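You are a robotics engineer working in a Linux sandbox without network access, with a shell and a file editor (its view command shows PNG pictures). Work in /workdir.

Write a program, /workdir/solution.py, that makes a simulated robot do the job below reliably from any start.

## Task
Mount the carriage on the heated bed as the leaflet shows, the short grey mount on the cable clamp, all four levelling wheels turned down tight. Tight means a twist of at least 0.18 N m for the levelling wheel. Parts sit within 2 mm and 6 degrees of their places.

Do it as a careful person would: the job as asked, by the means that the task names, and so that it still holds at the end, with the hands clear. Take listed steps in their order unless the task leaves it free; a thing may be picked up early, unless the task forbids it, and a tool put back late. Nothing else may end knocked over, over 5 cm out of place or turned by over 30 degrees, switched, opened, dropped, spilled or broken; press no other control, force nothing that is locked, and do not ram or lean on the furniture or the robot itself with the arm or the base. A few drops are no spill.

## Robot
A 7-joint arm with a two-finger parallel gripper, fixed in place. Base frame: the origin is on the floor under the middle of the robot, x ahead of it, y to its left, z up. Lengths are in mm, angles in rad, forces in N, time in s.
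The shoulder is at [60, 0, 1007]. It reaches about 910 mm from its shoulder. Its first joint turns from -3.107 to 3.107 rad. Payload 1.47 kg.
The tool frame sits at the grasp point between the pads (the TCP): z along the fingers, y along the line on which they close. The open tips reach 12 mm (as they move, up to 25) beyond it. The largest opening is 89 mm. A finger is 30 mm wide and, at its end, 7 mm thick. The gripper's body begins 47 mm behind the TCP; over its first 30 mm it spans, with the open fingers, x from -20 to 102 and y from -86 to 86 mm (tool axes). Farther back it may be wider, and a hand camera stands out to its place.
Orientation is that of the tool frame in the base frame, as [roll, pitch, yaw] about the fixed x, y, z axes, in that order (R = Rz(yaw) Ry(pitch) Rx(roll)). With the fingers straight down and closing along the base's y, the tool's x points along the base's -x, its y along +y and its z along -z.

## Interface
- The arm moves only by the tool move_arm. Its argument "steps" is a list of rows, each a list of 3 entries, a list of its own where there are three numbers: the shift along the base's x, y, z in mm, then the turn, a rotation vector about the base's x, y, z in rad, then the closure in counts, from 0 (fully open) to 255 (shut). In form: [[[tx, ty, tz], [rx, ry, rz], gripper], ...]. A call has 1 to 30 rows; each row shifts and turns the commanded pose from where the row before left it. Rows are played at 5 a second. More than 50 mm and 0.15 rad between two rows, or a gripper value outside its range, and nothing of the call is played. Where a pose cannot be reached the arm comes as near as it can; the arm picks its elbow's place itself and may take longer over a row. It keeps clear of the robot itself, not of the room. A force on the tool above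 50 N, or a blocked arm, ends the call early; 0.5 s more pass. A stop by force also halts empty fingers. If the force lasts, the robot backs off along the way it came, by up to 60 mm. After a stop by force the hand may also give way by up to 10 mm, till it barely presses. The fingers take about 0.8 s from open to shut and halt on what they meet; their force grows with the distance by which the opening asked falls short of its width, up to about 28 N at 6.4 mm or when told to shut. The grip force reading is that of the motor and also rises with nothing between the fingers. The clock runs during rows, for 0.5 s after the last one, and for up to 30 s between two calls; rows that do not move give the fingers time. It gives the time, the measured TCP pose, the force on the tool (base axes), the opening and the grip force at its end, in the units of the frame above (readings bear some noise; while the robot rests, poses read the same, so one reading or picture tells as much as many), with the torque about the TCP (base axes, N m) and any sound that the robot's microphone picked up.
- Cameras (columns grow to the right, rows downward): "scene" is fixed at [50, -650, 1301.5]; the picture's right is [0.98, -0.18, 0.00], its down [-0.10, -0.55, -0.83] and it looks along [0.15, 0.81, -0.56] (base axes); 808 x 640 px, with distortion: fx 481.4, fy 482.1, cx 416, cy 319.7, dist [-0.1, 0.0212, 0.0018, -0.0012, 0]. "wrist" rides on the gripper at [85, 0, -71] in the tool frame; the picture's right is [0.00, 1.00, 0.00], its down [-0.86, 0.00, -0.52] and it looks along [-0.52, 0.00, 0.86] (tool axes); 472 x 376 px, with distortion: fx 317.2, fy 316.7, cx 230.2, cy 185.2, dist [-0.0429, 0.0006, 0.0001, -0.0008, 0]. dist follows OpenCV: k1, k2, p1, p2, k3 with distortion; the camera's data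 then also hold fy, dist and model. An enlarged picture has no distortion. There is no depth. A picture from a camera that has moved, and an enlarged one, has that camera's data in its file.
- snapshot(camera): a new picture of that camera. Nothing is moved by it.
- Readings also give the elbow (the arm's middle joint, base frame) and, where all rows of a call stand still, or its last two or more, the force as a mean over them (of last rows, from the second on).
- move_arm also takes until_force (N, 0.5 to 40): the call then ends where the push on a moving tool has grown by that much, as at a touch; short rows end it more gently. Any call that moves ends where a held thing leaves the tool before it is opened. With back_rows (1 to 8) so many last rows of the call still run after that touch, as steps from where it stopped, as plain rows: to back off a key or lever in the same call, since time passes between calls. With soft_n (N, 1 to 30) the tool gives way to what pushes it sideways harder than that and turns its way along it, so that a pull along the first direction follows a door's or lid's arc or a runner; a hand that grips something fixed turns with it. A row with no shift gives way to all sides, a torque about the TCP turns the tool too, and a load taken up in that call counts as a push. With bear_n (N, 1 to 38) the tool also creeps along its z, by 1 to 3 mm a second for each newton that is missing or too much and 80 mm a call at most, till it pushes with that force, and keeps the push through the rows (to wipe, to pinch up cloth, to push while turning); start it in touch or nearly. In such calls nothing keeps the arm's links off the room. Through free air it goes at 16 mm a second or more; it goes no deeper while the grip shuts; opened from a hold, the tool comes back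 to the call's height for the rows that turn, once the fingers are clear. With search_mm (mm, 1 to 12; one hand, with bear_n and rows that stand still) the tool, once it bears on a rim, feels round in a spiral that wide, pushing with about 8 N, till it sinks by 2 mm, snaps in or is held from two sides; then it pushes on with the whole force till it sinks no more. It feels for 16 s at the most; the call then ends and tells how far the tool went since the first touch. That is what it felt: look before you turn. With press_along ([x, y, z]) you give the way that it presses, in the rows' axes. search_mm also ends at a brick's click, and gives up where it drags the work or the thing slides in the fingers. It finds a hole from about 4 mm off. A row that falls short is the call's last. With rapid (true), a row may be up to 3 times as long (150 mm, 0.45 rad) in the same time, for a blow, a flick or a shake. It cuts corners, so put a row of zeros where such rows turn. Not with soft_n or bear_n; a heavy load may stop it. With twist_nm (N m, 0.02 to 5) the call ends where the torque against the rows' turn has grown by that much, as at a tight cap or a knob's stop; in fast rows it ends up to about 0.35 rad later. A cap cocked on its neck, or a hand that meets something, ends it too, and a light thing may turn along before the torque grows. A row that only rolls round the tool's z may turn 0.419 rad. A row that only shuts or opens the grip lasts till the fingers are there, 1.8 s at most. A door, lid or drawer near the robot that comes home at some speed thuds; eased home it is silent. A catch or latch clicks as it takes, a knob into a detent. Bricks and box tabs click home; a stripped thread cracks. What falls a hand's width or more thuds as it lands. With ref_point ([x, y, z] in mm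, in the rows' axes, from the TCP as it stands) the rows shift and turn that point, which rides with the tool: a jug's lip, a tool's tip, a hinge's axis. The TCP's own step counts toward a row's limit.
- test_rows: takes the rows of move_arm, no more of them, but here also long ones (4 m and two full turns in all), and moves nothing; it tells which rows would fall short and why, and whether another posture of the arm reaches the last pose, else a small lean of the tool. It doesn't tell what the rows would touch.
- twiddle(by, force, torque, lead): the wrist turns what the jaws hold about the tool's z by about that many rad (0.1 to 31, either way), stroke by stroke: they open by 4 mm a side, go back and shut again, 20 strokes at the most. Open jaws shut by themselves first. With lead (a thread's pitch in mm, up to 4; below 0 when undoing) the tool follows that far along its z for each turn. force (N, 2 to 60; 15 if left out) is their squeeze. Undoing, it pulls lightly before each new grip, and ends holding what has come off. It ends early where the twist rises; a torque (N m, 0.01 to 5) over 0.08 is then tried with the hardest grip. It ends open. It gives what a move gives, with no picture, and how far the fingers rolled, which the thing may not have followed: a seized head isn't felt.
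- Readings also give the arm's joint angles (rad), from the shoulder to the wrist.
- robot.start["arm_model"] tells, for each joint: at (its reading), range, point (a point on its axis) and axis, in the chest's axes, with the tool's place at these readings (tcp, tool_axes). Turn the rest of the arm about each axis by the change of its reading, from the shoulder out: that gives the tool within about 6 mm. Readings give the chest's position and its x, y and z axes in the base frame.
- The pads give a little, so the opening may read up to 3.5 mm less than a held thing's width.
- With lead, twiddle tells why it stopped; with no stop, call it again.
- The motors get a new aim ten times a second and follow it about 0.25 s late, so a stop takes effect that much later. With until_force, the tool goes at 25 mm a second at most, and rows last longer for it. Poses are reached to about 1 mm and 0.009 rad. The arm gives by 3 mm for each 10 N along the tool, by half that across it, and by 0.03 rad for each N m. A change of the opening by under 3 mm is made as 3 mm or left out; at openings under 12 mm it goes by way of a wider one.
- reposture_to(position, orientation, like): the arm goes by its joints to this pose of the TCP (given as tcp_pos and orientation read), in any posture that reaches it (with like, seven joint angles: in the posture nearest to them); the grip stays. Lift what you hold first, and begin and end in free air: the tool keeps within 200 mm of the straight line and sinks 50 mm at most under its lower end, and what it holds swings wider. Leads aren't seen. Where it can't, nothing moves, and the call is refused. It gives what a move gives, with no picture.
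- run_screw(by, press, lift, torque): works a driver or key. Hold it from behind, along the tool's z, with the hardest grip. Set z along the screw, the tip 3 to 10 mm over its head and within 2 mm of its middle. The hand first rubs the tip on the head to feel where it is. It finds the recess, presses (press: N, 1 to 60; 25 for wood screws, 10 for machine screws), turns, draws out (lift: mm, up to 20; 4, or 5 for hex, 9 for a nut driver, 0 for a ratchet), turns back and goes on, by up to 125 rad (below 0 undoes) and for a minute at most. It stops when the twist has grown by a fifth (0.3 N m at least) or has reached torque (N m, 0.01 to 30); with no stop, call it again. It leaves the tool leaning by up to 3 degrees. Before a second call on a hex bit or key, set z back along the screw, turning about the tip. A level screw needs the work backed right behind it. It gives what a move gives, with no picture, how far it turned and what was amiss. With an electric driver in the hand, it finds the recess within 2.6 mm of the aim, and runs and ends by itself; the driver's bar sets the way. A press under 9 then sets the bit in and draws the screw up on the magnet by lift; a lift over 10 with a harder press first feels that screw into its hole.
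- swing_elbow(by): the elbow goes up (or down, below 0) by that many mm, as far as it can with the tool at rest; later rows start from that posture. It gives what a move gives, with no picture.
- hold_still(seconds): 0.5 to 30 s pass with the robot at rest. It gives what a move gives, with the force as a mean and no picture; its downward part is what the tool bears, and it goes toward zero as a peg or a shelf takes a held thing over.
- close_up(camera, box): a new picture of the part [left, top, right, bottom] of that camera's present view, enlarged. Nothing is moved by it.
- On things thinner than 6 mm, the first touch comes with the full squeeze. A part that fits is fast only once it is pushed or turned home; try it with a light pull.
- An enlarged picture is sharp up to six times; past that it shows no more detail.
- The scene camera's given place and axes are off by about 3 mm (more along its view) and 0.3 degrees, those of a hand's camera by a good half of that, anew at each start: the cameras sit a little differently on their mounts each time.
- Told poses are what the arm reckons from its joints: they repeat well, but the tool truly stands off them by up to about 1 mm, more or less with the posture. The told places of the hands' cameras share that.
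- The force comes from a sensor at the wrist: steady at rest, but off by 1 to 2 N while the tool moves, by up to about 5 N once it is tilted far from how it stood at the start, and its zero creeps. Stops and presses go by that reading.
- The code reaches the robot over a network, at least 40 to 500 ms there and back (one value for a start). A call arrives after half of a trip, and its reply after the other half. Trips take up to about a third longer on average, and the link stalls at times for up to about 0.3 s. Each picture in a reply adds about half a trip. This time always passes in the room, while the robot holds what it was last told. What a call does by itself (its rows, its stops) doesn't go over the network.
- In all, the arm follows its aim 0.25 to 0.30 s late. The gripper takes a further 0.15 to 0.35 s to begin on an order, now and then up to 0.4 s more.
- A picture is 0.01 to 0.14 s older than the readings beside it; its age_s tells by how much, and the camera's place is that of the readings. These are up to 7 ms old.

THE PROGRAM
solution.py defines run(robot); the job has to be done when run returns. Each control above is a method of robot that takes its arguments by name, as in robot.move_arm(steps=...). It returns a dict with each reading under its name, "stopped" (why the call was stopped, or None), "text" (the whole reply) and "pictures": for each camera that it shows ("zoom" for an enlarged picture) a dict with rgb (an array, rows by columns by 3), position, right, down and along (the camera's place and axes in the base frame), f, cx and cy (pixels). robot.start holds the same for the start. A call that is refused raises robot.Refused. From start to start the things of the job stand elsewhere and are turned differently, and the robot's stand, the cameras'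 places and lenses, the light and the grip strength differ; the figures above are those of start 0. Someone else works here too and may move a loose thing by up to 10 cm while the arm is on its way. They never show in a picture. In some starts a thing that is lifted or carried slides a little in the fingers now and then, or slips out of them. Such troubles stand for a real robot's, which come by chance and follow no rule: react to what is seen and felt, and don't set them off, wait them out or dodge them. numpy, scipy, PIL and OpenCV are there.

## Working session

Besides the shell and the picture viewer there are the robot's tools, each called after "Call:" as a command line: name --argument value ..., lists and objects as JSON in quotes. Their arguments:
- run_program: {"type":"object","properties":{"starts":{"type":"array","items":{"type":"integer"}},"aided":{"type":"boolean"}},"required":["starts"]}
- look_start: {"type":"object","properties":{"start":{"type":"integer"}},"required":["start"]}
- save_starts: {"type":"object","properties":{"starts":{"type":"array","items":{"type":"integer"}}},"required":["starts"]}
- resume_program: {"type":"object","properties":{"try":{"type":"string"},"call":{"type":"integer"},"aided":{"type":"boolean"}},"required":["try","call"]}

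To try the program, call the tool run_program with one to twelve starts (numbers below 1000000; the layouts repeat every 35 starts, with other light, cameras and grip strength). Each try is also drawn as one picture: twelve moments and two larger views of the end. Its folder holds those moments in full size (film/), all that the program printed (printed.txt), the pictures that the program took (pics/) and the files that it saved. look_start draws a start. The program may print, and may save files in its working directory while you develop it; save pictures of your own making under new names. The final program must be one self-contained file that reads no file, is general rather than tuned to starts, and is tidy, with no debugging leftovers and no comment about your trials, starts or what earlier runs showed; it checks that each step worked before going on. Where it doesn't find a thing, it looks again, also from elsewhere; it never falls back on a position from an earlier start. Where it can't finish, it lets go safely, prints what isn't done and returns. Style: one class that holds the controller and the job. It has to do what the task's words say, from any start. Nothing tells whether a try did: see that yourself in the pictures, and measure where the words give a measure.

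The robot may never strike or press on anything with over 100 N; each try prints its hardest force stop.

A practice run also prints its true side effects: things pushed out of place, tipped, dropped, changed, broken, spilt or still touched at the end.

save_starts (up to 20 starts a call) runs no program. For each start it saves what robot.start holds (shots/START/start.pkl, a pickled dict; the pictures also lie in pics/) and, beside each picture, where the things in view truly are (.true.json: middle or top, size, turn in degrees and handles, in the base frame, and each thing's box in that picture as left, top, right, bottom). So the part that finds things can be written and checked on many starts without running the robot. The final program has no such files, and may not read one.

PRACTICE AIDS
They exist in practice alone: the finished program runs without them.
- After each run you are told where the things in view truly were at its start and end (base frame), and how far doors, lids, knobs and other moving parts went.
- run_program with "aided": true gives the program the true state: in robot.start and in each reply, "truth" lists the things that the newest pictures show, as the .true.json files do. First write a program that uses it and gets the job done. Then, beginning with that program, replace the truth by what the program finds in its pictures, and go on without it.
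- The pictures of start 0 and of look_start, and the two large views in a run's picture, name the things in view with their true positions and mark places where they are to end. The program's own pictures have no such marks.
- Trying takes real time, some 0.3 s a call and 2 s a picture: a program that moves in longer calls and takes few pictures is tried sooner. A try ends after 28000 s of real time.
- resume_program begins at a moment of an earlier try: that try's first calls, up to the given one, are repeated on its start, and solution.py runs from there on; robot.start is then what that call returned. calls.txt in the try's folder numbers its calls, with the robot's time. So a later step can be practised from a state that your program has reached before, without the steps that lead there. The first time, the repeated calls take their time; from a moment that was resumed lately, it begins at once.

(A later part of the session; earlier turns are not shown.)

Call:
run_program --starts '[7,8,11,17]'

```text
start 7: the program ran to its end; ended at 840 s after 528 calls; force stops 0; side effects: none; picture: runs/014_start7/film.png
truly, at the start (base frame, mm): cable clamp middle [558.0, 49.0, 746.0], turned -58.0 degrees; short bed mount middle [679.0, 286.0, 747.0], turned 157.0 degrees; tall bed mount middle [200.0, 431.0, 749.0], turned -24.0 degrees; tall bed mount middle [383.0, 404.0, 749.0], turned -102.0 degrees; tall bed mount middle [273.0, 385.0, 749.0], turned -139.0 degrees; bed carriage middle [615.0, 193.0, 751.0], turned 132.0 degrees; levelling wheel middle [254.0, 447.0, 746.0], turned -134.0 degrees; levelling wheel middle [507.0, 102.0, 746.0], turned -62.0 degrees; levelling wheel middle [362.0, 470.0, 746.0], turned 21.0 degrees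; levelling wheel middle [593.0, 466.0, 746.0], turned 99.0 degrees; heated bed middle [481.0, 339.0, 766.0], turned -45.0 degrees
truly, at the end (base frame, mm): cable clamp middle [487.0, 413.0, 760.0], turned -47.0 degrees; short bed mount middle [474.0, 426.0, 764.0], turned 178.0 degrees; tall bed mount middle [567.0, 326.0, 763.0], turned -64.0 degrees; tall bed mount middle [395.0, 353.0, 763.0], turned -110.0 degrees; bed carriage middle [481.0, 340.0, 783.0], turned 133.0 degrees; levelling wheel middle [395.0, 353.0, 781.0], turned -107.0 degrees; levelling wheel middle [474.0, 426.0, 781.0], turned 38.0 degrees; levelling wheel middle [567.0, 326.0, 781.0], turned -21.0 degrees; levelling wheel middle [487.0, 253.0, 781.0], turned 28.0 degrees; heated bed middle [481.0, 339.0, 766.0], turned -47.0 degrees; leaflet middle [661.0, 643.0, 873.0], turned -47.0 degrees
sked; the commanded pose is now the measured one']
 655.5 #417 not yet tight [0.07 0.07 0.05 0.1  0.12 0.1  0.22 0.13 0.16 0.22 0.26 0.24]
 660.9 #420 wheel [-1.77 -0.83  0.7 ] 0.0 0.91 [ 0.16  0.36  0.38  2.12 -0.21  0.7  -2.34]
   # 423 move_arm ['stopped in row 2: the torque grew by the amount asked; the commanded pose is now the measured one']
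 678.2 #434 TIGHT [0.11 0.25 0.24 0.25 0.13 0.05 0.17 0.29 0.07 0.1  0.22]
 680.8 #437 track [ 0.56 -0.6   0.  ] -46.97 0.81
 680.8 #438 height levelling wheel [-0.21  0.11  0.81] [-0.    0.    0.04] 0.91 1.0
 685.4 #442 measure levelling wheel [362.15 469.73 739.99] lean 0.0 q 0.74 share 1.0 score 0.73 [(1.1, 0.0), (0.84, 0.43), (0.83, 2.79), (0.82, 0.44)]
 691.6 #445 again [-0.06  0.07  0.14] 0.83 headroom 193.66 j7 -1.81 spare 166.23 lean 0.0 38.0 room 10.44
 695.9 #448 gripped 37.5 25.7 [-0.7, 0.0, 0.0]
 695.9 #449 in hand [ 0.41  0.17 27.43] 0.89
 698.8 #451 track [ 0.23 -0.14  0.  ] -47.19 0.99
 698.8 #452 grasp 37.5 moved 0.06 0.89
 698.8 #452 screw [ 0.16 -0.15  0.  ] 0.9
 704.4 #456 settled [-0.32 -0.18 10.89]
 706.2 #457 lowered [-0.2   0.3   5.29] [-1.3, -0.4, 0.3] True
 716.0 #460 thread 2.44 depth 3.71 [-2.8, 1.6, 2.1] [0.09, -0.14, 0.0]
 721.4 #463 wheel [-0.34  0.37  5.05] 0.0 0.88 [ 0.19  0.68  0.47  1.63 -0.37  0.92 -2.25]
 733.2 #468 wheel [-0.34 -0.1   4.52] 0.0 0.89 [ 0.18  0.68  0.48  1.63 -0.37  0.92 -2.25]
 745.5 #473 wheel [0.25 0.18 3.85] 0.0 0.89 [ 0.18  0.68  0.48  1.64 -0.38  0.92 -2.23]
 757.9 #478 wheel [-0.05  0.39  3.23] 0.0 0.9 [ 0.17  0.68  0.49  1.64 -0.39  0.91 -2.23]
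 770.4 #483 wheel [0.22 0.39 2.86] 0.0 0.88 [ 0.19  0.69  0.48  1.62 -0.38  0.93 -2.24]
 783.3 #488 wheel [-0.25 -0.24  1.96] 0.0 0.9 [ 0.18  0.69  0.49  1.63 -0.39  0.92 -2.23]
 797.2 #496 wheel [-0.07 -0.15  1.4 ] 0.0 0.88 [ 0.17  0.69  0.49  1.63 -0.39  0.92 -2.23]
   # 498 move_arm ['stopped in row 12: the torque grew by the amount asked; the commanded pose is now the measured one']
 816.6 #510 not yet tight [0.1  0.19 0.18 0.25 0.26 0.18 0.16 0.06 0.27 0.21 0.23 0.11]
 822.0 #513 wheel [ 0.01 -0.63  0.99] 0.0 0.9 [ 0.16  0.69  0.51  1.64 -0.4   0.92 -2.24]
   # 515 move_arm ['stopped in row 2: the torque grew by the amount asked; the commanded pose is now the measured one']
 831.9 #521 TIGHT [0.27 0.26 0.17 0.06 0.31 0.3 ]
 834.7 #524 track [ 0.8  -0.28  0.  ] -47.29 0.86
 834.7 #525 height levelling wheel [-0.45 -0.04  0.96] [-0.   -0.    0.15] 0.82 1.0
The carriage is mounted and all four wheels are tight.

start 8: the program ran to its end; ended at 386 s after 260 calls; force stops 0; side effects: none; picture: runs/014_start8/film.png
truly, at the start (base frame, mm): cable clamp middle [537.0, 123.0, 746.0], turned -125.0 degrees; short bed mount middle [505.0, 698.0, 747.0], turned -172.0 degrees; tall bed mount middle [427.0, 552.0, 749.0], turned 167.0 degrees; tall bed mount middle [428.0, 220.0, 749.0], turned -155.0 degrees; tall bed mount middle [567.0, 530.0, 749.0], turned -92.0 degrees; bed carriage middle [662.0, 308.0, 751.0], turned 99.0 degrees; levelling wheel middle [316.0, 349.0, 746.0], turned -141.0 degrees; levelling wheel middle [510.0, 196.0, 746.0], turned 82.0 degrees; levelling wheel middle [320.0, 497.0, 746.0], turned -131.0 degrees; levelling wheel middle [342.0, 653.0, 746.0], turned 22.0 degrees; heated bed middle [481.0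, 410.0, 766.0], turned -45.0 degrees
truly, at the end (base frame, mm): cable clamp middle [484.0, 483.0, 760.0], turned -47.0 degrees; short bed mount middle [505.0, 698.0, 747.0], turned -172.0 degrees; tall bed mount middle [427.0, 552.0, 749.0], turned 167.0 degrees; tall bed mount middle [428.0, 220.0, 749.0], turned -155.0 degrees; tall bed mount middle [567.0, 530.0, 749.0], turned -92.0 degrees; bed carriage middle [662.0, 308.0, 751.0], turned 99.0 degrees; levelling wheel middle [316.0, 349.0, 746.0], turned -141.0 degrees; levelling wheel middle [510.0, 196.0, 746.0], turned 82.0 degrees; levelling wheel middle [320.0, 497.0, 746.0], turned -131.0 degrees; levelling wheel middle [342.0, 653.0, 746.0], turned 22.0 degrees; heated bed middle [481.0, 410.0, 766.0], turned -45.0 degrees; leaflet middle [763.0, 577.0, 873.0], turned -36.0 degrees
[(0.63, 1.57), (0.61, 1.57), (0.58, 1.6), (0.56, 0.0)]
 311.3 #215 measure short mount [437.29 362.05 748.32] lean 1.57 q 0.35 share 1.0 score 0.58 [(0.63, 1.57), (0.55, 0.0), (0.51, 0.0), (0.49, 1.59)]
 316.8 #218 measure short mount [397.18 441.12 762.31] lean 1.57 q 0.11 share 1.0 score 0.68 [(0.42, 1.57), (0.41, 1.57), (0.38, 0.0), (0.37, 0.45)]
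 316.8 #219 measure short mount [376.38 423.67 758.34] lean 1.57 q 0.44 share 0.84 score 0.45 [(0.65, 1.57), (0.58, 1.57), (0.55, 1.57), (0.54, 0.0)]
 316.8 #220 measure short mount [409.87 381.03 748.32] lean 1.57 q 0.3 share 0.95 score 0.65 [(0.61, 1.57), (0.57, 1.57), (0.55, 1.57), (0.52, 0.0)]
 325.8 #223 measure short mount [721.77 249.59 748.32] lean 1.57 q 0.53 share 0.71 score 0.45 [(0.75, 1.57), (0.69, 1.57), (0.62, 0.0), (0.6, 0.37)]
 331.1 #226 again [-1.35 -0.04 -0.01] 0.18 headroom 141.01 j7 -1.97 spare 31.95 lean 1.0 16.0 room -3.43
Trying again: the short mount is no longer where it was
 341.3 #234 measure short mount [587.94 369.25 748.32] lean 1.57 q 0.24 share 0.85 score 0.68 [(0.58, 1.57), (0.57, 1.57), (0.53, 0.33), (0.53, 0.34)]
 341.3 #235 measure short mount [617.19 336.83 748.33] lean 1.57 q 0.36 share 0.83 score 0.57 [(0.63, 1.57), (0.56, 0.0), (0.52, 0.5), (0.51, 0.5)]
 341.3 #236 measure short mount [697.26 394.59 748.31] lean 1.57 q 0.38 share 0.74 score 0.59 [(0.67, 1.57), (0.67, 1.57), (0.49, 0.36), (0.48, 0.37)]
 346.8 #239 measure short mount [439.94 357.94 740.32] lean 0.0 q 0.45 share 1.0 score 0.5 [(0.72, 0.0), (0.67, 0.06), (0.53, 0.37), (0.53, 1.57)]
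 346.8 #240 measure short mount [582.67 368.14 744.37] lean 0.69 q 0.58 share 0.69 score 0.71 [(0.82, 0.69), (0.77, 1.65), (0.75, 1.57), (0.75, 1.57)]
 358.1 #243 again [-0.51 -1.25  0.01] 0.11 headroom 97.69 j7 0.4 spare 37.27 lean 1.0 16.0 room -4.09
Trying again: the short mount is no longer where it was
 364.3 #247 track [-0.18  0.27  0.  ] -45.0 0.99
 364.3 #248 height short mount [ 0.24 -0.08  8.16] [0. 0. 0.] 0.26 0.71
 369.4 #252 measure short mount [521.13 465.41 748.3 ] lean 1.57 q 0.56 share 1.0 score 0.55 [(0.84, 1.57), (0.76, 1.29), (0.69, 0.0), (0.64, 1.57)]
 376.0 #255 again [ 0.22 -0.3   0.  ] 0.47 headroom 34.08 j7 -0.16 spare 14.76 lean 1.0 16.0 room -4.22
Trying again: the fingers met something on their way to the short mount
Stopped: the short mount could not be mounted. Not mounted: short mount, tall mount, tall mount, tall mount, carriage, levelling wheel, levelling wheel, levelling wheel, levelling wheel.

start 11: the program ran to its end; ended at 728 s after 513 calls; force stops 0; side effects: none; picture: runs/014_start11/film.png
truly, at the start (base frame, mm): cable clamp middle [713.0, 83.0, 746.0], turned -26.0 degrees; short bed mount middle [554.0, 515.0, 747.0], turned 1.0 degrees; tall bed mount middle [359.0, 345.0, 749.0], turned -67.0 degrees; tall bed mount middle [474.0, 296.0, 749.0], turned 4.0 degrees; tall bed mount middle [745.0, 360.0, 749.0], turned -5.0 degrees; bed carriage middle [839.0, 197.0, 751.0], turned 73.0 degrees; levelling wheel middle [543.0, 98.0, 746.0], turned -18.0 degrees; levelling wheel middle [488.0, 149.0, 746.0], turned -3.0 degrees; levelling wheel middle [429.0, 338.0, 746.0], turned 41.0 degrees; levelling wheel middle [516.0, 425.0, 746.0], turned -87.0 degrees; heated bed middle [622.0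, 269.0, 766.0], turned -45.0 degrees
truly, at the end (base frame, mm): cable clamp middle [677.0, 352.0, 768.0], turned -57.0 degrees; short bed mount middle [666.0, 368.0, 771.0], turned -21.0 degrees; tall bed mount middle [739.0, 254.0, 774.0], turned -106.0 degrees; tall bed mount middle [575.0, 310.0, 765.0], turned -13.0 degrees; bed carriage middle [657.0, 282.0, 790.0], turned 123.0 degrees; levelling wheel middle [665.0, 368.0, 788.0], turned 58.0 degrees; levelling wheel middle [626.0, 368.0, 763.0], turned -9.0 degrees; levelling wheel middle [605.0, 357.0, 775.0], turned 109.0 degrees; levelling wheel middle [595.0, 362.0, 758.0], turned -134.0 degrees; heated bed middle [657.0, 282.0, 773.0], turned -57.0 degrees; leaflet middle [877.0, 496.0, 873.0], turned -42.0 degrees
0.25
 635.7 #456 settled [ 0.2   0.23 10.91]
 637.6 #457 lowered [0.3  0.91 5.11] [-0.6, -0.4, 0.4] True
 647.4 #460 thread 2.48 depth 12.89 [-0.7, 0.1, 2.4] [0.08, -0.07, 0.01]
 652.8 #463 wheel [-0.95 -0.23 -5.42] 0.0 0.39 [ 0.34  0.85  0.34  1.33 -0.3   1.02 -2.26]
Trying again: the levelling wheel does not sit on its screw
 657.1 #467 track [ 1.52 -2.09  0.  ] -44.21 0.42
 657.1 #468 height levelling wheel [ 0.03 -0.17 -1.7 ] [-0.   -0.    0.25] 0.16 0.96
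 665.5 #474 measure levelling wheel [599.77 362.29 757.06] lean 2.83 q 0.69 share 1.0 score 0.6 [(0.89, 2.83), (0.87, 0.0), (0.86, 2.72), (0.74, 0.31)]
 672.2 #477 again [-0.56  0.27 -0.  ] 0.37 headroom 139.15 j7 -1.88 spare 98.87 lean 1.0 38.0 room -4.07
Trying again: the levelling wheel is no longer where it was
 677.3 #481 track [ 1.46 -2.26  0.  ] -43.83 0.47
 677.3 #482 height levelling wheel [-0.01  0.03 -1.58] [-0.    0.    0.24] 0.2 0.94
 680.9 #486 measure levelling wheel [589.29 355.   742.35] lean 0.44 q 0.54 share 0.81 score 0.64 [(0.76, 0.44), (0.72, 0.45), (0.7, 0.14), (0.69, 2.67)]
 690.2 #489 again [ 0.91  1.64 -0.01] 0.2 headroom 127.42 j7 0.63 spare 35.45 lean 0.36 38.0 room -3.93
Trying again: the levelling wheel is no longer where it was
 695.0 #493 track [ 0.32 -0.48 -0.  ] -43.94 0.38
 695.0 #494 height levelling wheel [ 0.11 -0.15 -0.88] [ 0.   -0.    0.16] 0.43 0.95
 710.9 #505 survey [(0.88, 'carri', 822, -137), (0.77, 'carri', 929, -8), (0.66, 'level', 583, -29), (0.56, 'short', 878, 29), (0.49, 'level', 712, 383), (0.48, 'tall ', 583, -28), (0.47, 'level', 674, 390), (0.41, 'carri', 686, 268), (0.4, 'level', 692, 363), (0.37, 'short', 725, 226), (0.08, 'short', 675, 371), (0.05, 'short', 663, 366), (-0.03, 'short', 558, 296), (-0.09, 'short', 678, 222), (-0.2, 'carri', 649, 320), (-0.21, 'short', 585, 301), (-0.28, 'level', 629, 360), (-0.29, 'tall ', 709, 382), (-0.33, 'level', 622, 372), (-0.33, 'carri', 688, 264), (-0.39, 'short', 656, 364), (-0.5, 'short', 828, -175), (-0.52, 'short', 662, 201), (-0.58, 'tall ', 673, 388), (-0.58, 'tall ', 691, 364), (-0.72, 'short', 836, -28), (-0.99, 'short', 657, 221), (-1.19, 'tall ', 627, 359), (-1.25, 'short', 651, 210)]
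   # 510 move_arm ['out of reach, approached as far as the arm can: row 16 (row 16: the arm is stretched; short by 1.0 mm and 0.07 rad)']
Trying again: the arm fell short of its goal
Stopped: the levelling wheel could not be mounted. Not mounted: levelling wheel, levelling wheel, levelling wheel, levelling wheel.

start 17: the program ran to its end; ended at 817 s after 521 calls; force stops 0; side effects: none; picture: runs/014_start17/film.png
truly, at the start (base frame, mm): cable clamp middle [330.0, -99.0, 746.0], turned 115.0 degrees; short bed mount middle [461.0, 165.0, 747.0], turned -87.0 degrees; tall bed mount middle [462.0, 109.0, 749.0], turned -169.0 degrees; tall bed mount middle [540.0, 118.0, 749.0], turned -35.0 degrees; tall bed mount middle [631.0, -126.0, 749.0], turned 12.0 degrees; bed carriage middle [593.0, -303.0, 751.0], turned 162.0 degrees; levelling wheel middle [320.0, -20.0, 746.0], turned 143.0 degrees; levelling wheel middle [586.0, 149.0, 746.0], turned -2.0 degrees; levelling wheel middle [348.0, 54.0, 746.0], turned 134.0 degrees; levelling wheel middle [358.0, 123.0, 746.0], turned 167.0 degrees; heated bed middle [480.0, -100.0, 766.0], turned -90.0 degrees
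truly, at the end (base frame, mm): cable clamp middle [536.0, -52.0, 760.0], turned -91.0 degrees; short bed mount middle [537.0, -34.0, 764.0], turned -114.0 degrees; tall bed mount middle [532.0, -170.0, 763.0], turned 134.0 degrees; tall bed mount middle [423.0, -166.0, 763.0], turned -75.0 degrees; bed carriage middle [480.0, -100.0, 783.0], turned -92.0 degrees; levelling wheel middle [537.0, -34.0, 781.0], turned 178.0 degrees; levelling wheel middle [531.0, -170.0, 781.0], turned -73.0 degrees; levelling wheel middle [429.0, -30.0, 781.0], turned 96.0 degrees; levelling wheel middle [424.0, -166.0, 781.0], turned 43.0 degrees; heated bed middle [480.0, -100.0, 766.0], turned -92.0 degrees; leaflet middle [810.0, -67.0, 873.0], turned -89.0 degrees
3 ] 0.0 0.89 [-0.28  0.06 -0.15  2.5   0.02  0.59 -2.5 ]
 624.3 #409 wheel [-0.02 -0.13  1.77] 0.0 0.87 [-0.3   0.06 -0.13  2.5   0.02  0.58 -2.49]
 636.0 #414 wheel [0.1  0.32 1.04] 0.0 0.9 [-0.32  0.06 -0.11  2.5   0.01  0.58 -2.49]
   # 417 move_arm ['stopped in row 11: the torque grew by the amount asked; the commanded pose is now the measured one']
 657.5 #430 not yet tight [0.06 0.08 0.11 0.2  0.27 0.26 0.24 0.16 0.15 0.1  0.22 0.21 0.17]
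 663.2 #433 wheel [-0.06 -0.25  0.61] 0.0 0.89 [-0.32  0.06 -0.11  2.5   0.02  0.58 -2.5 ]
   # 436 move_arm ['stopped in row 2: the torque grew by the amount asked; the commanded pose is now the measured one']
 672.0 #440 TIGHT [0.13 0.23 0.38 0.27]
 674.8 #443 track [ 0.8  -1.58  0.  ] -91.32 0.9
 674.8 #444 height levelling wheel [-0.08 -0.05  0.71] [ 0.   -0.    0.16] 0.9 1.0
 680.3 #448 measure levelling wheel [585.72 149.53 740.51] lean 0.0 q 0.81 share 1.0 score 0.75 [(1.17, 0.0), (0.81, 0.45), (0.8, 0.45), (0.77, 2.83)]
 685.6 #451 again [-0.03  0.02  0.13] 0.84 headroom 84.0 j7 -2.05 spare 178.1 lean 0.0 38.0 room 11.65
 689.8 #454 gripped 38.1 23.3 [0.2, 0.4, 0.6]
 689.8 #455 in hand [ 0.17  0.21 27.26] 0.88
 693.2 #457 track [-0.07  0.36 -0.  ] -91.27 0.99
 693.2 #458 grasp 38.1 moved 0.01 0.87
 693.2 #458 screw [ 0.15 -0.27  0.  ] 0.91
 694.3 #459 settled [-0.04  0.07 10.95]
 696.0 #460 lowered [-0.15  0.38  5.15] [0.0, 0.8, 0.9] True
 705.9 #463 thread 2.49 depth 3.45 [-0.2, 1.2, 2.9] [-0.09, 0.1, 0.0]
 711.3 #466 wheel [ 0.05 -0.    4.62] 0.0 0.88 [-0.42  0.33  0.08  2.11 -0.04  0.7  -2.38]
 722.8 #471 wheel [0.26 0.36 4.14] 0.0 0.87 [-0.41  0.33  0.07  2.11 -0.04  0.7  -2.48]
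 734.6 #476 wheel [-0.13 -0.17  3.74] 0.0 0.88 [-0.45  0.33  0.11  2.11 -0.06  0.7  -2.47]
 747.5 #482 wheel [0.04 0.32 2.79] 0.0 0.88 [-0.43  0.34  0.09  2.1  -0.04  0.7  -2.48]
 761.4 #487 wheel [0.55 0.82 2.18] 0.0 0.86 [-0.46  0.34  0.12  2.1  -0.06  0.7  -2.47]
 776.4 #493 wheel [-0.28 -0.05  1.76] 0.0 0.87 [-0.47  0.34  0.13  2.1  -0.07  0.7  -2.46]
 788.7 #499 wheel [0.52 0.43 0.98] 0.01 0.89 [-0.46  0.34  0.13  2.11 -0.07  0.69 -2.46]
   # 501 move_arm ['stopped in row 10: the torque grew by the amount asked; the commanded pose is now the measured one']
 808.9 #514 TIGHT [0.07 0.09 0.1  0.13 0.24 0.24 0.21 0.13 0.3  0.25 0.2  0.14 0.26]
 812.2 #517 track [-2.13 -2.33 -0.  ] -92.23 0.76
 812.2 #518 height levelling wheel [ 0.44 -0.14  0.7 ] [ 0.   -0.    0.02] 0.8 1.0
The carriage is mounted and all four wheels are tight.
```

```bash
cd /workdir && ls runs && cut -c1-260 runs/014_start8/printed.txt | head -50
```

```text
002_start1
003_start7
004_start7
005_start7
006_start7
007_start7
008_start7
009_start7
010_start7
011_start7
012_start2
012_start3
012_start7
014_start11
014_start17
014_start7
014_start8
  18.1 #13 survey [(0.91, 'level', 514, 195), (0.9, 'level', 319, 349), (0.9, 'tall ', 430, 219), (0.9, 'level', 324, 499), (0.9, 'level', 345, 655), (0.86, 'tall ', 570, 532), (0.84, 'short', 599, 366), (0.84, 'tall ', 431, 553), (0.83, 'tall ', 572, 531), (0
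  49.7 #37 bed [481.18 410.07 754.32] -0.79 camera [ 86.09   0.33 -70.79] [ 1.02 -0.76 -0.47] 0.18
  54.4 #41 measure cable clamp [547.92 137.93 740.29] lean 0.0 q 0.78 share 0.84 score 0.83 [(1.23, 0.0), (1.2, 0.0), (0.92, 3.14), (0.88, 3.14)]
  60.5 #44 again [ 0.12  0.31 -0.  ] 0.79 headroom 413.18 j7 2.42 spare 241.36 lean 0.0 18.0 room 20.0
  65.5 #47 gripped 18.0 22.2 [-0.1, 0.1, 0.1]
  65.5 #48 in hand [-31.08  -0.13  28.31] 0.84
  70.0 #50 track [ 0.34 -0.19 -0.  ] -44.9 1.0
  70.0 #51 grasp 18.0 moved 0.07 0.85
  72.1 #52 settled [ 0.09  0.11 32.53]
  76.3 #53 lowered [ 0.62 -0.08 -0.06] [-1.0, -0.7, 2.7] False
  79.6 #56 track [-0.15  0.27  0.  ] -44.95 0.99
  79.6 #57 height cable clamp [0.35 0.18 0.17] [0.   0.   0.01] 0.78 0.84
  85.3 #61 measure short mount [413.48 383.09 748.32] lean 1.57 q 0.52 share 1.0 score 0.55 [(0.8, 1.57), (0.78, 1.58), (0.76, 1.57), (0.74, 1.59)]
  91.7 #64 again [-0.15  0.65  0.  ] 0.4 headroom 219.93 j7 1.44 spare 195.36 lean 1.0 16.0 room -4.09
Trying again: the short mount is no longer where it was
  97.6 #68 track [-0.21  0.43  0.  ] -45.0 1.0
  97.6 #69 height short mount [ 0.1  -0.12  7.74] [ 0. -0. -0.] 0.26 0.37
 102.8 #73 measure short mount [439.4  357.33 740.31] lean 0.0 q 0.35 share 1.0 score 0.53 [(0.63, 0.0), (0.61, 1.65), (0.6, 1.57), (0.57, 1.57)]
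 110.3 #78 measure short mount [502.18 496.7  747.67] lean 1.6 q 0.52 share 0.97 score 0.42 [(0.64, 1.6), (0.63, 1.57), (0.63, 0.0), (0.59, 1.57)]
 118.0 #81 again [ 0.95  0.27 -0.01] 0.4 headroom 39.6 j7 -0.64 spare 27.0 lean 1.0 16.0 room -6.06
Trying again: the short mount is no longer where it was
 123.5 #85 track [-0.11 -0.56  0.  ] -45.0 0.99
 123.5 #86 height short mount [ 0.39  0.43 21.67] [-0.  0.  0.] 0.24 0.88
 128.0 #90 measure short mount [496.07 485.2  748.32] lean 1.57 q 0.59 share 0.97 score 0.41 [(0.79, 1.57), (0.76, 0.0), (0.68, 1.57), (0.67, 1.55)]
 135.7 #93 again [ 0.73 -0.43 -0.01] 0.61 headroom 71.75 j7 0.86 spare 35.79 lean 1.0 16.0 room -6.01
Trying again: the fingers met something on their way to the short mount
 148.7 #103 track [ 0.35  0.07 -0.  ] -44.95 1.0
 148.7 #104 height short mount [ 0.21 -0.15  8.05] [0. 0. 0.] 0.21 0.56
 153.6 #108 measure short mount [498.71 488.66 740.33] lean 0.0 q 0.45 share 0.94 score 0.42 [(0.66, 0.0), (0.64, 1.57), (0.6, 0.06), (0.59, 1.57)]
 153.6 #109 measure short mount [599.63 379.53 748.32] lean 1.57 q 0.23 share 0.73 score 0.73 [(0.58, 1.57), (0.57, 1.57), (0.56, 0.48), (0.55, 0.53)]
 160.8 #112 measure short mount [851.81 -17.26 748.31] lean 1.57 q 0.2 share 0.5 score 0.42 [(0.41, 1.57), (0.4, 1.57), (0.29, 0.0), (0.23, 0.45)]
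 160.8 #113 measure short mount [747.46  12.96 740.33] lean 0.0 q 0.07 share 0.98 score 0.66 [(0.44, 0.0), (0.42, 1.57), (0.42, 1.57), (0.35, 0.42)]
 166.1 #116 measure short mount [604.39 362.41 746.92] lean 1.42 q 0.43 share 0.88 score 0.83 [(0.76, 1.42), (0.71, 1.57), (0.67, 1.57), (0.66, 0.0)]
 166.1 #117 measure short mount [623.56 228.48 748.33] lean 1.57 q 0.23 share 0.78 score 0.7 [(0.58, 1.57), (0.58, 1.57), (0.53, 0.42), (0.44, 0.4)]
 171.0 #120 measure short mount [432.67 358.32 740.31] lean 0.0 q 0.33 share 1.0 score 0.5 [(0.58, 0.0), (0.53, 0.08), (0.53, 0.33), (0.52, 0.35)]
 175.7 #123 measure short mount [615.13   8.68 740.32] lean 0.0 q 0.05 share 0.94 score 0.64 [(0.38, 0.0), (0.35, 1.57), (0.34, 1.57), (0.33, 0.39)]
 180.6 #126 measure short mount [437.14 361.76 748.32] lean 1.57 q 0.42 share 1.0 score 0.5 [(0.67, 1.57), (0.63, 1.49), (0.6, 0.0), (0.52, 1.57)]
 180.6 #127 measure short mount [457.04 333.23 748.32] lean 1.57 q 0.31 share 1.0 score 0.47 [(0.54, 1.57), (0.51, 0.0), (0.46, 1.59), (0.44, 0.06)]
 180.6 #128 measure short mount [501.48 324.23 738.87] lean 0.04 q 0.45 share 1.0 score 0.56 [(0.67, 0.04), (0.55, 1.57), (0.49, 1.57), (0.49, 0.0)]
 187.6 #131 measure short mount [448.98 347.12 748.11] lean 1.58 q 0.38 share 1.0 score 0.55 [(0.55, 1.58), (0.55, 0.0), (0.53, 0.42), (0.53, 1.57)]
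 187.6 #132 measure short mount [421.34 373.42 748.32] lean 1.57 q 0.34 share 1.0 score 0.47 [(0.57, 1.57), (0.57, 0.0), (0.5, 1.57), (0.5, 1.58)]
 192.8 #135 measure short mount [436.22 356.78 741.9 ] lean 0.47 q 0.41 share 1.0 score 0.51 [(0.59, 0.47), (0.53, 0.43), (0.51, 0.12), (0.51, 1.57)]
 209.5 #143 survey [(0.93, 'level', 511, 196), (0.92, 'level', 318, 348), (0.92, 'level', 322, 497), (0.9, 'level', 343, 654), (0.86, 'tall ', 429, 220), (0.86, 'tall ', 568, 531), (0.86, 'tall ', 568, 530), (0.85, 'tall ', 568, 531), (0.83, 'tall ', 428, 552)
 214.5 #146 measure short mount [694.36 354.76 744.56] lean 0.69 q 0.53 share 0.91 score 0.77 [(0.82, 0.69), (0.58, 1.57), (0.53, 1.57), (0.49, 0.0)]
   # 148 move_arm ['out of reach, approached as far as the arm can: row 15 (row 15: the arm is stretched; short by 8.0 mm and 0.14 rad)']
Trying again: the arm fell short of its goal
 228.6 #154 measure short mount [734.8  281.06 740.32] lean 0.0 q 0.06 share 0.45 score 0.6 [(0.4, 0.0), (0.37, 1.57), (0.34, 1.57), (0.3, 0.46)]
 228.6 #155 measure short mount [594.17 368.64 748.32] lean 1.57 q 0.32 share 0.78 score 0.7 [(0.67, 1.57), (0.67, 1.57), (0.58, 0.46), (0.57, 0.0)]
 228.6 #156 measure short mount [859.76 403.41 748.3 ] lean 1.57 q 0.31 share 0.89 score 0.63 [(0.62, 1.57), (0.61, 1.57), (0.58, 0.49), (0.57, 0.4)]
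 233.1 #159 measure short mount [697.54 385.38 748.32] lean 1.57 q 0.24 share 0.91 score 0.62 [(0.54, 1.57), (0.53, 1.57), (0.5, 0.36), (0.49, 0.43)]
```

```bash
cd /workdir && cut -c1-220 runs/014_start11/printed.txt | head -150
```

```text
  14.8 #13 survey [(0.99, 'level', 547, 99), (0.94, 'level', 517, 430), (0.94, 'level', 545, 99), (0.92, 'tall ', 475, 299), (0.91, 'level', 489, 151), (0.9, 'level', 429, 341), (0.9, 'short', 554, 518), (0.88, 'level', 
  38.1 #37 bed [622.33 268.31 754.22] -0.78 camera [ 85.32  -1.86 -67.53] [-2.16  0.23  0.16] -3.16
  42.0 #41 measure cable clamp [696.78  90.59 740.21] lean 0.0 q 0.84 share 0.83 score 0.84 [(1.3, 0.0), (1.29, 0.0), (0.77, 1.57), (0.75, 3.14)]
  48.8 #44 again [ 0.73 -0.02  0.03] 0.86 headroom 273.91 j7 0.57 spare 55.62 lean 0.0 18.0 room 20.0
  53.0 #47 gripped 18.0 27.6 [0.0, 0.1, -0.1]
  53.0 #48 in hand [-31.31   0.24  28.5 ] 0.9
  56.2 #50 track [ 0.89 -0.29 -0.  ] -44.71 1.0
  56.2 #51 grasp 18.0 moved 0.08 0.86
  59.2 #54 settled [ 0.41  0.18 31.98]
  63.2 #55 lowered [ 0.87 -0.22  0.01] [-1.1, -0.6, 3.0] False
  66.0 #58 track [-0.13 -0.3  -0.  ] -44.6 0.99
  66.0 #59 height cable clamp [0.39 0.76 0.06] [ 0.  0. -0.] 0.77 0.84
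  70.6 #63 measure short mount [554.62 515.03 740.3 ] lean 0.0 q 0.79 share 0.97 score 0.91 [(1.29, 0.0), (0.85, 0.34), (0.84, 0.39), (0.81, 1.57)]
  74.5 #66 again [0. 0. 0.] 0.0 headroom 58.54 j7 2.05 spare 10.51 lean 0.0 16.0 room 20.0
Trying again: the short mount is no longer where it was
  80.3 #72 measure short mount [486.67 454.42 740.27] lean 0.0 q 0.91 share 0.96 score 0.89 [(1.39, 0.0), (0.91, 1.57), (0.91, 0.36), (0.89, 0.34)]
  84.8 #75 again [-0.28  0.66  0.06] 0.88 headroom 145.39 j7 1.66 spare 101.24 lean 0.0 16.0 room 6.35
  89.1 #78 gripped 15.2 27.9 [-0.2, 0.2, -0.2]
  89.1 #79 in hand [-0.37 -0.01 29.53] 0.84
  91.7 #81 track [ 0.29  0.04 -0.  ] -44.66 1.0
  91.7 #82 grasp 15.2 moved 0.02 0.87
  91.7 #82 screw [ 0.02  0.15 -0.  ] 0.9
  94.7 #85 settled [ 0.01 -0.37 28.86]
  96.4 #86 lowered [ 0.06 -0.36 24.06] [-0.4, 0.0, 0.2] True
  97.6 #88 track [ 0.02 -0.09 -0.  ] -44.71 1.0
  97.6 #89 grasp 15.2 moved 0.01 0.86
  97.6 #89 screw [-0.05  0.26  0.  ] 0.89
 102.7 #94 settled [ 0.07 -0.48 28.56]
 104.5 #95 lowered [ 0.12 -0.17 24.16] [-0.1, 0.2, -0.1] True
 105.7 #97 track [-0.05  0.15  0.  ] -44.67 0.99
 105.7 #98 grasp 15.2 moved 0.01 0.87
 105.7 #98 screw [-0.03  0.23  0.  ] 0.89
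 107.7 #100 settled [-0.15  0.18 28.96]
 109.4 #101 lowered [-0.15  0.12 24.55] [-0.3, -0.2, 0.2] True
 110.6 #103 track [-0.16 -0.06  0.  ] -44.75 1.0
 110.6 #104 grasp 15.2 moved 0.01 0.87
 110.6 #104 screw [-0.06  0.4   0.  ] 0.87
 112.6 #106 settled [-0.07  0.32 28.97]
 114.5 #107 lowered [ 0.52 -0.34 23.27] [-0.1, -0.2, -0.4] True
 115.7 #109 track [0.26 0.18 0.  ] -44.72 0.99
 115.7 #110 grasp 15.2 moved 0.01 0.88
 115.7 #110 screw [-0.06  0.22  0.  ] 0.84
 120.7 #115 settled [-0.24 -0.22 28.66]
 124.5 #116 lowered [ 0.01  0.07 -0.64] [-0.3, 0.0, 1.8] False
 127.3 #119 track [-0.49 -0.43 -0.  ] -44.61 0.91
 127.3 #120 height short mount [ 0.18 -0.28  0.59] [0. 0. 0.] 0.88 0.97
 131.4 #124 measure tall mount [474.37 294.95 740.29] lean 0.0 q 0.87 share 0.96 score 0.86 [(1.34, 0.0), (1.2, 0.01), (0.73, 1.57), (0.72, 0.31)]
 139.7 #127 again [-0.37  0.33  0.06] 0.88 headroom 274.6 j7 -1.74 spare 215.94 lean 0.0 16.0 room 5.57
 145.2 #131 gripped 15.2 28.2 [0.0, -0.2, 0.0]
 145.2 #132 in hand [-0.3  -0.12 29.01] 0.92
 147.2 #134 track [-1.2   1.37 -0.  ] -44.67 0.99
 147.2 #135 grasp 15.2 moved 0.03 0.92
 147.2 #135 screw [-0.44  0.06 -0.  ] 0.85
 148.2 #136 settled [ 0.08  0.23 32.77]
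 152.4 #137 lowered [ 0.58 -0.15 -0.43] [-1.3, -0.7, 3.0] False
 155.2 #140 track [ 0.29 -0.04  0.  ] -44.7 0.99
 155.2 #141 height tall mount [-0.37 -0.21 -0.03] [ 0. -0. -0.] 0.87 0.83
 161.0 #145 measure tall mount [745.49 360.08 740.29] lean 0.0 q 0.77 share 0.98 score 0.91 [(1.27, 0.0), (1.05, 0.26), (1.04, 0.26), (0.67, 1.57)]
 166.3 #148 again [ 0.29 -0.15  0.05] 0.81 headroom 50.86 j7 0.03 spare 8.93 lean 0.24 16.0 room 18.46
 170.8 #151 gripped 14.8 27.8 [-0.3, -0.1, 0.1]
 170.8 #152 in hand [-5.6  -0.09 30.56] 0.76
 170.8 #152 free place [717.45  96.55 771.26] 19.68 30.0
 184.3 #160 measure tall mount [719.66  96.92 740.29] lean 0.0 q 0.88 share 0.96 score 0.85 [(1.34, 0.0), (1.21, 0.01), (0.72, 0.31), (0.68, 1.57)]
 188.4 #163 again [0.57 0.02 0.04] 0.89 headroom 249.93 j7 -0.01 spare 57.88 lean 0.0 16.0 room 20.0
 193.0 #166 gripped 14.4 28.0 [-0.2, 0.1, 0.0]
 193.0 #167 in hand [-0.1  -0.05 28.75] 0.93
 195.3 #169 track [ 0.02 -0.09  0.  ] -44.66 1.0
 195.3 #170 grasp 14.4 moved 0.06 0.9
 195.3 #170 screw [-0.14 -0.26  0.  ] 0.91
 198.5 #173 settled [-0.28  0.41 32.83]
 202.7 #174 lowered [-0.22  0.56 -0.17] [-1.2, -0.1, 2.5] False
 205.5 #177 track [ 0.07  0.45 -0.  ] -44.66 0.99
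 205.5 #178 height tall mount [0.17 0.22 0.47] [ 0.  0. -0.] 0.85 0.82
 210.4 #182 measure tall mount [358.98 345.35 740.28] lean 0.0 q 0.88 share 0.96 score 0.85 [(1.34, 0.0), (1.22, 0.01), (1.21, 0.01), (0.69, 1.57)]
 214.3 #185 again [0.5  0.17 0.03] 0.85 headroom 291.24 j7 -0.0 spare 267.76 lean 0.0 16.0 room 12.87
 218.7 #188 gripped 14.4 27.8 [-0.2, 0.0, -0.2]
 218.7 #189 in hand [-0.49 -0.05 28.59] 0.88
 222.0 #191 track [ 0.03 -0.81  0.  ] -44.69 0.99
 222.0 #192 grasp 14.4 moved 0.06 0.91
 222.0 #192 screw [0.25 0.02 0.  ] 0.89
 224.1 #194 settled [-0.12 -0.3  31.49]
 228.1 #195 lowered [-0.29 -0.26  0.19] [0.1, 0.1, 0.7] False
 230.9 #198 track [-0.17 -0.22  0.  ] -44.7 1.0
 230.9 #199 height tall mount [-0.04  0.24  0.78] [-0.  0. -0.] 0.88 0.82
 239.3 #205 measure carriage [840.04 196.39 740.29] lean 0.0 q 0.8 share 0.82 score 0.6 [(1.14, 0.0), (1.14, 0.0), (0.61, 0.0), (0.5, 0.0)]
 244.0 #208 again [-0.16 -0.21 -0.12] 0.8 headroom 119.07 j7 0.53 spare 8.87 lean 0.48 82.0 room 5.5
 250.0 #212 gripped 82.0 27.2 [-0.1, 0.2, -0.2]
 250.0 #213 in hand [-11.02  -0.2   22.99] 0.79
 250.0 #213 free place [736.29  42.99 766.3 ] 20.88 30.0
 265.7 #221 measure carriage [737.13  42.78 740.  ] lean 0.0 q 0.76 share 0.75 score 0.61 [(1.11, 0.0), (1.1, 0.0), (1.09, 0.0), (0.93, 0.0)]
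 271.1 #224 again [ 0.07  0.3  -0.15] 0.79 headroom 289.47 j7 0.4 spare 46.21 lean 0.0 82.0 room 20.0
 275.9 #227 gripped 82.0 27.6 [0.1, -0.4, -0.3]
 275.9 #228 in hand [-0.03 -0.16 21.97] 0.69
 279.5 #230 track [ 0.19 -0.2  -0.  ] -44.76 0.76
 279.5 #231 grasp 82.0 moved 0.13 0.67
 280.7 #232 settled [ 0.02  0.03 14.56]
 283.7 #233 lowered [ 0.04  0.03 -0.64] [0.0, 0.3, -2.4] True
 286.6 #236 track [-0.36  0.16 -0.01] -44.79 0.48
 286.6 #237 height carriage [-0.16  0.15 -0.3 ] [0. 0. 0.] 0.77 0.77
 291.7 #241 measure levelling wheel [542.7   97.73 740.43] lean 0.0 q 0.87 share 1.0 score 0.8 [(1.27, 0.0), (0.86, 0.47), (0.86, 0.46), (0.83, 3.14)]
 297.3 #244 again [0.48 0.53 0.08] 0.86 headroom 364.34 j7 0.04 spare 232.12 lean 0.0 38.0 room 9.07
 302.0 #247 gripped 37.6 27.5 [-0.2, 0.1, -0.1]
 302.0 #248 in hand [-0.11 -0.07 27.44] 0.86
 307.7 #250 track [-0.16  0.02 -0.  ] -44.76 0.99
 307.7 #251 grasp 37.6 moved 0.1 0.9
 307.7 #251 screw [-0.04  0.35 -0.  ] 0.86
 311.4 #253 settled [-0.12 -0.09  9.94]
 313.1 #254 lowered [ 0.12 -0.01  5.14] [-0.6, -0.1, 0.0] True
 323.7 #257 thread 2.5 depth 3.56 [-0.8, -2.2, 3.0] [-0.08, -0.14, 0.03]
 329.1 #260 wheel [-1.38 -0.01  4.58] 0.0 0.88 [ 0.51  0.81  0.09  1.32 -0.08  1.02 -2.46]
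 343.8 #267 wheel [ 0.11 -0.06  4.16] 0.0 0.86 [ 0.51  0.81  0.09  1.32 -0.07  1.01 -2.47]
 355.0 #272 wheel [-0.77  0.14  3.21] 0.0 0.86 [ 0.5   0.81  0.1   1.33 -0.09  1.01 -2.46]
 367.1 #278 wheel [-0.1   0.12  2.63] 0.0 0.87 [ 0.51  0.81  0.09  1.33 -0.08  1.01 -2.46]
 378.4 #283 wheel [ 0.   -0.01  1.98] 0.0 0.88 [ 0.51  0.81  0.09  1.34 -0.07  1.   -2.47]
 390.2 #289 wheel [-0.08 -0.16  1.24] 0.0 0.87 [ 0.51  0.81  0.09  1.34 -0.08  1.   -2.47]
 401.6 #294 wheel [0.01 0.15 0.76] 0.0 0.87 [ 0.52  0.8   0.08  1.34 -0.07  0.99 -2.47]
   # 296 move_arm ['stopped in row 11: the torque grew by the amount asked; the commanded pose is now the measured one']
 414.8 #303 TIGHT [0.1  0.1  0.11 0.09 0.26 0.27 0.32]
 417.6 #306 track [-0.43  1.83  0.  ] -44.73 0.71
 417.6 #307 height levelling wheel [ 0.29  0.1  -2.47] [0.   0.   0.08] 0.34 0.99
Trying again: the levelling wheel is not down on its seat
 421.9 #311 track [ 0.32 -0.28 -0.  ] -44.64 0.72
 421.9 #312 height levelling wheel [ 0.16  0.1  -2.39] [ 0.   -0.    0.01] 0.33 0.98
 430.8 #319 measure levelling wheel [611.82 353.65 775.38] lean 0.0 q 0.84 share 1.0 score 0.77 [(1.21, 0.0), (1.17, 0.01), (0.97, 3.13), (0.86, 0.38)]
 437.1 #322 again [ 0.02 -0.23  0.06] 0.82 headroom 155.66 j7 1.76 spare 67.68 lean 0.0 38.0 room 16.72
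 441.4 #325 gripped 37.2 27.4 [-1.8, -0.9, 1.6]
 441.4 #326 in hand [ 0.33 -0.1  27.61] 0.88
   # 327 move_arm ['stopped in row 18: the held thing left the tool; the commanded pose is now the measured one']
Trying again: the levelling wheel slipped out of the fingers
 449.6 #331 track [-1.96  0.29 -0.  ] -43.67 0.54
 449.6 #332 height levelling wheel [ 0.   -0.04  3.86] [0.  0.  0.1] 0.23 0.93
 453.1 #336 measure levelling wheel [611.34 343.4  742.67] lean 0.39 q 0.72 share 0.97 score 0.66 [(0.93, 0.39), (0.89, 2.78), (0.87, 0.36), (0.82, 2.78)]
Trying again: the arm fell short of its goal
 470.2 #342 track [-0.9   0.08  0.  ] -43.35 0.19
 470.2 #343 height levelling wheel [-0.11 -0.09 -1.13] [-0.   -0.    0.18] 0.21 0.57
 473.9 #347 measure levelling wheel [623.07 384.32 767.41] lean 1.57 q 0.22 share 1.0 score 0.69 [(0.57, 1.57), (0.57, 1.57), (0.5, 1.51), (0.5, 1.57)]
 473.9 #348 measure levelling wheel [516.69 420.59 742.68] lean 0.14 q 0.53 share 0.95 score 0.92 [(0.85, 0.14), (0.84, 2.87), (0.84, 2.86), (0.78, 0.24)]
 481.4 #351 again [-0.74  0.82 -0.03] 0.45 headroom 169.49 j7 2.43 spare 107.66 lean 0.0 38.0 room 18.45
Trying again: the levelling wheel is no longer where it was
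 487.6 #357 measure levelling wheel [516.14 424.05 740.39] lean 0.0 q 0.84 share 1.0 score 0.78 [(1.22, 0.0), (0.83, 0.49), (0.8, 0.46), (0.79, 2.81)]
 492.8 #360 again [ 0.35 -0.08  0.1 ] 0.8 headroom 166.15 j7 2.42 spare 101.8 lean 0.0 38.0 room 20.0
 497.7 #364 gripped 37.6 27.6 [-0.4, -0.2, 0.0]
 497.7 #365 in hand [-0.12 -0.13 26.86] 0.87
 506.7 #368 track [ 2.64 -1.05  0.  ] -44.43 0.39
 506.7 #369 grasp 37.6 moved 0.03 0.9
 506.7 #369 screw [-0.46  0.74 -0.  ] 0.51
 515.7 #378 settled [ 1.15  3.84 15.53]
 517.2 #379 lowered [ 3.11  6.05 16.53] [-0.9, -3.2, 7.4] True
 528.4 #382 thread 2.49 depth -8.94 [-1.9, 1.2, 3.6] [0.08, -0.12, 0.05]
 538.4 #386 track [ 1.65 -1.87  0.  ] -44.17 0.4
```

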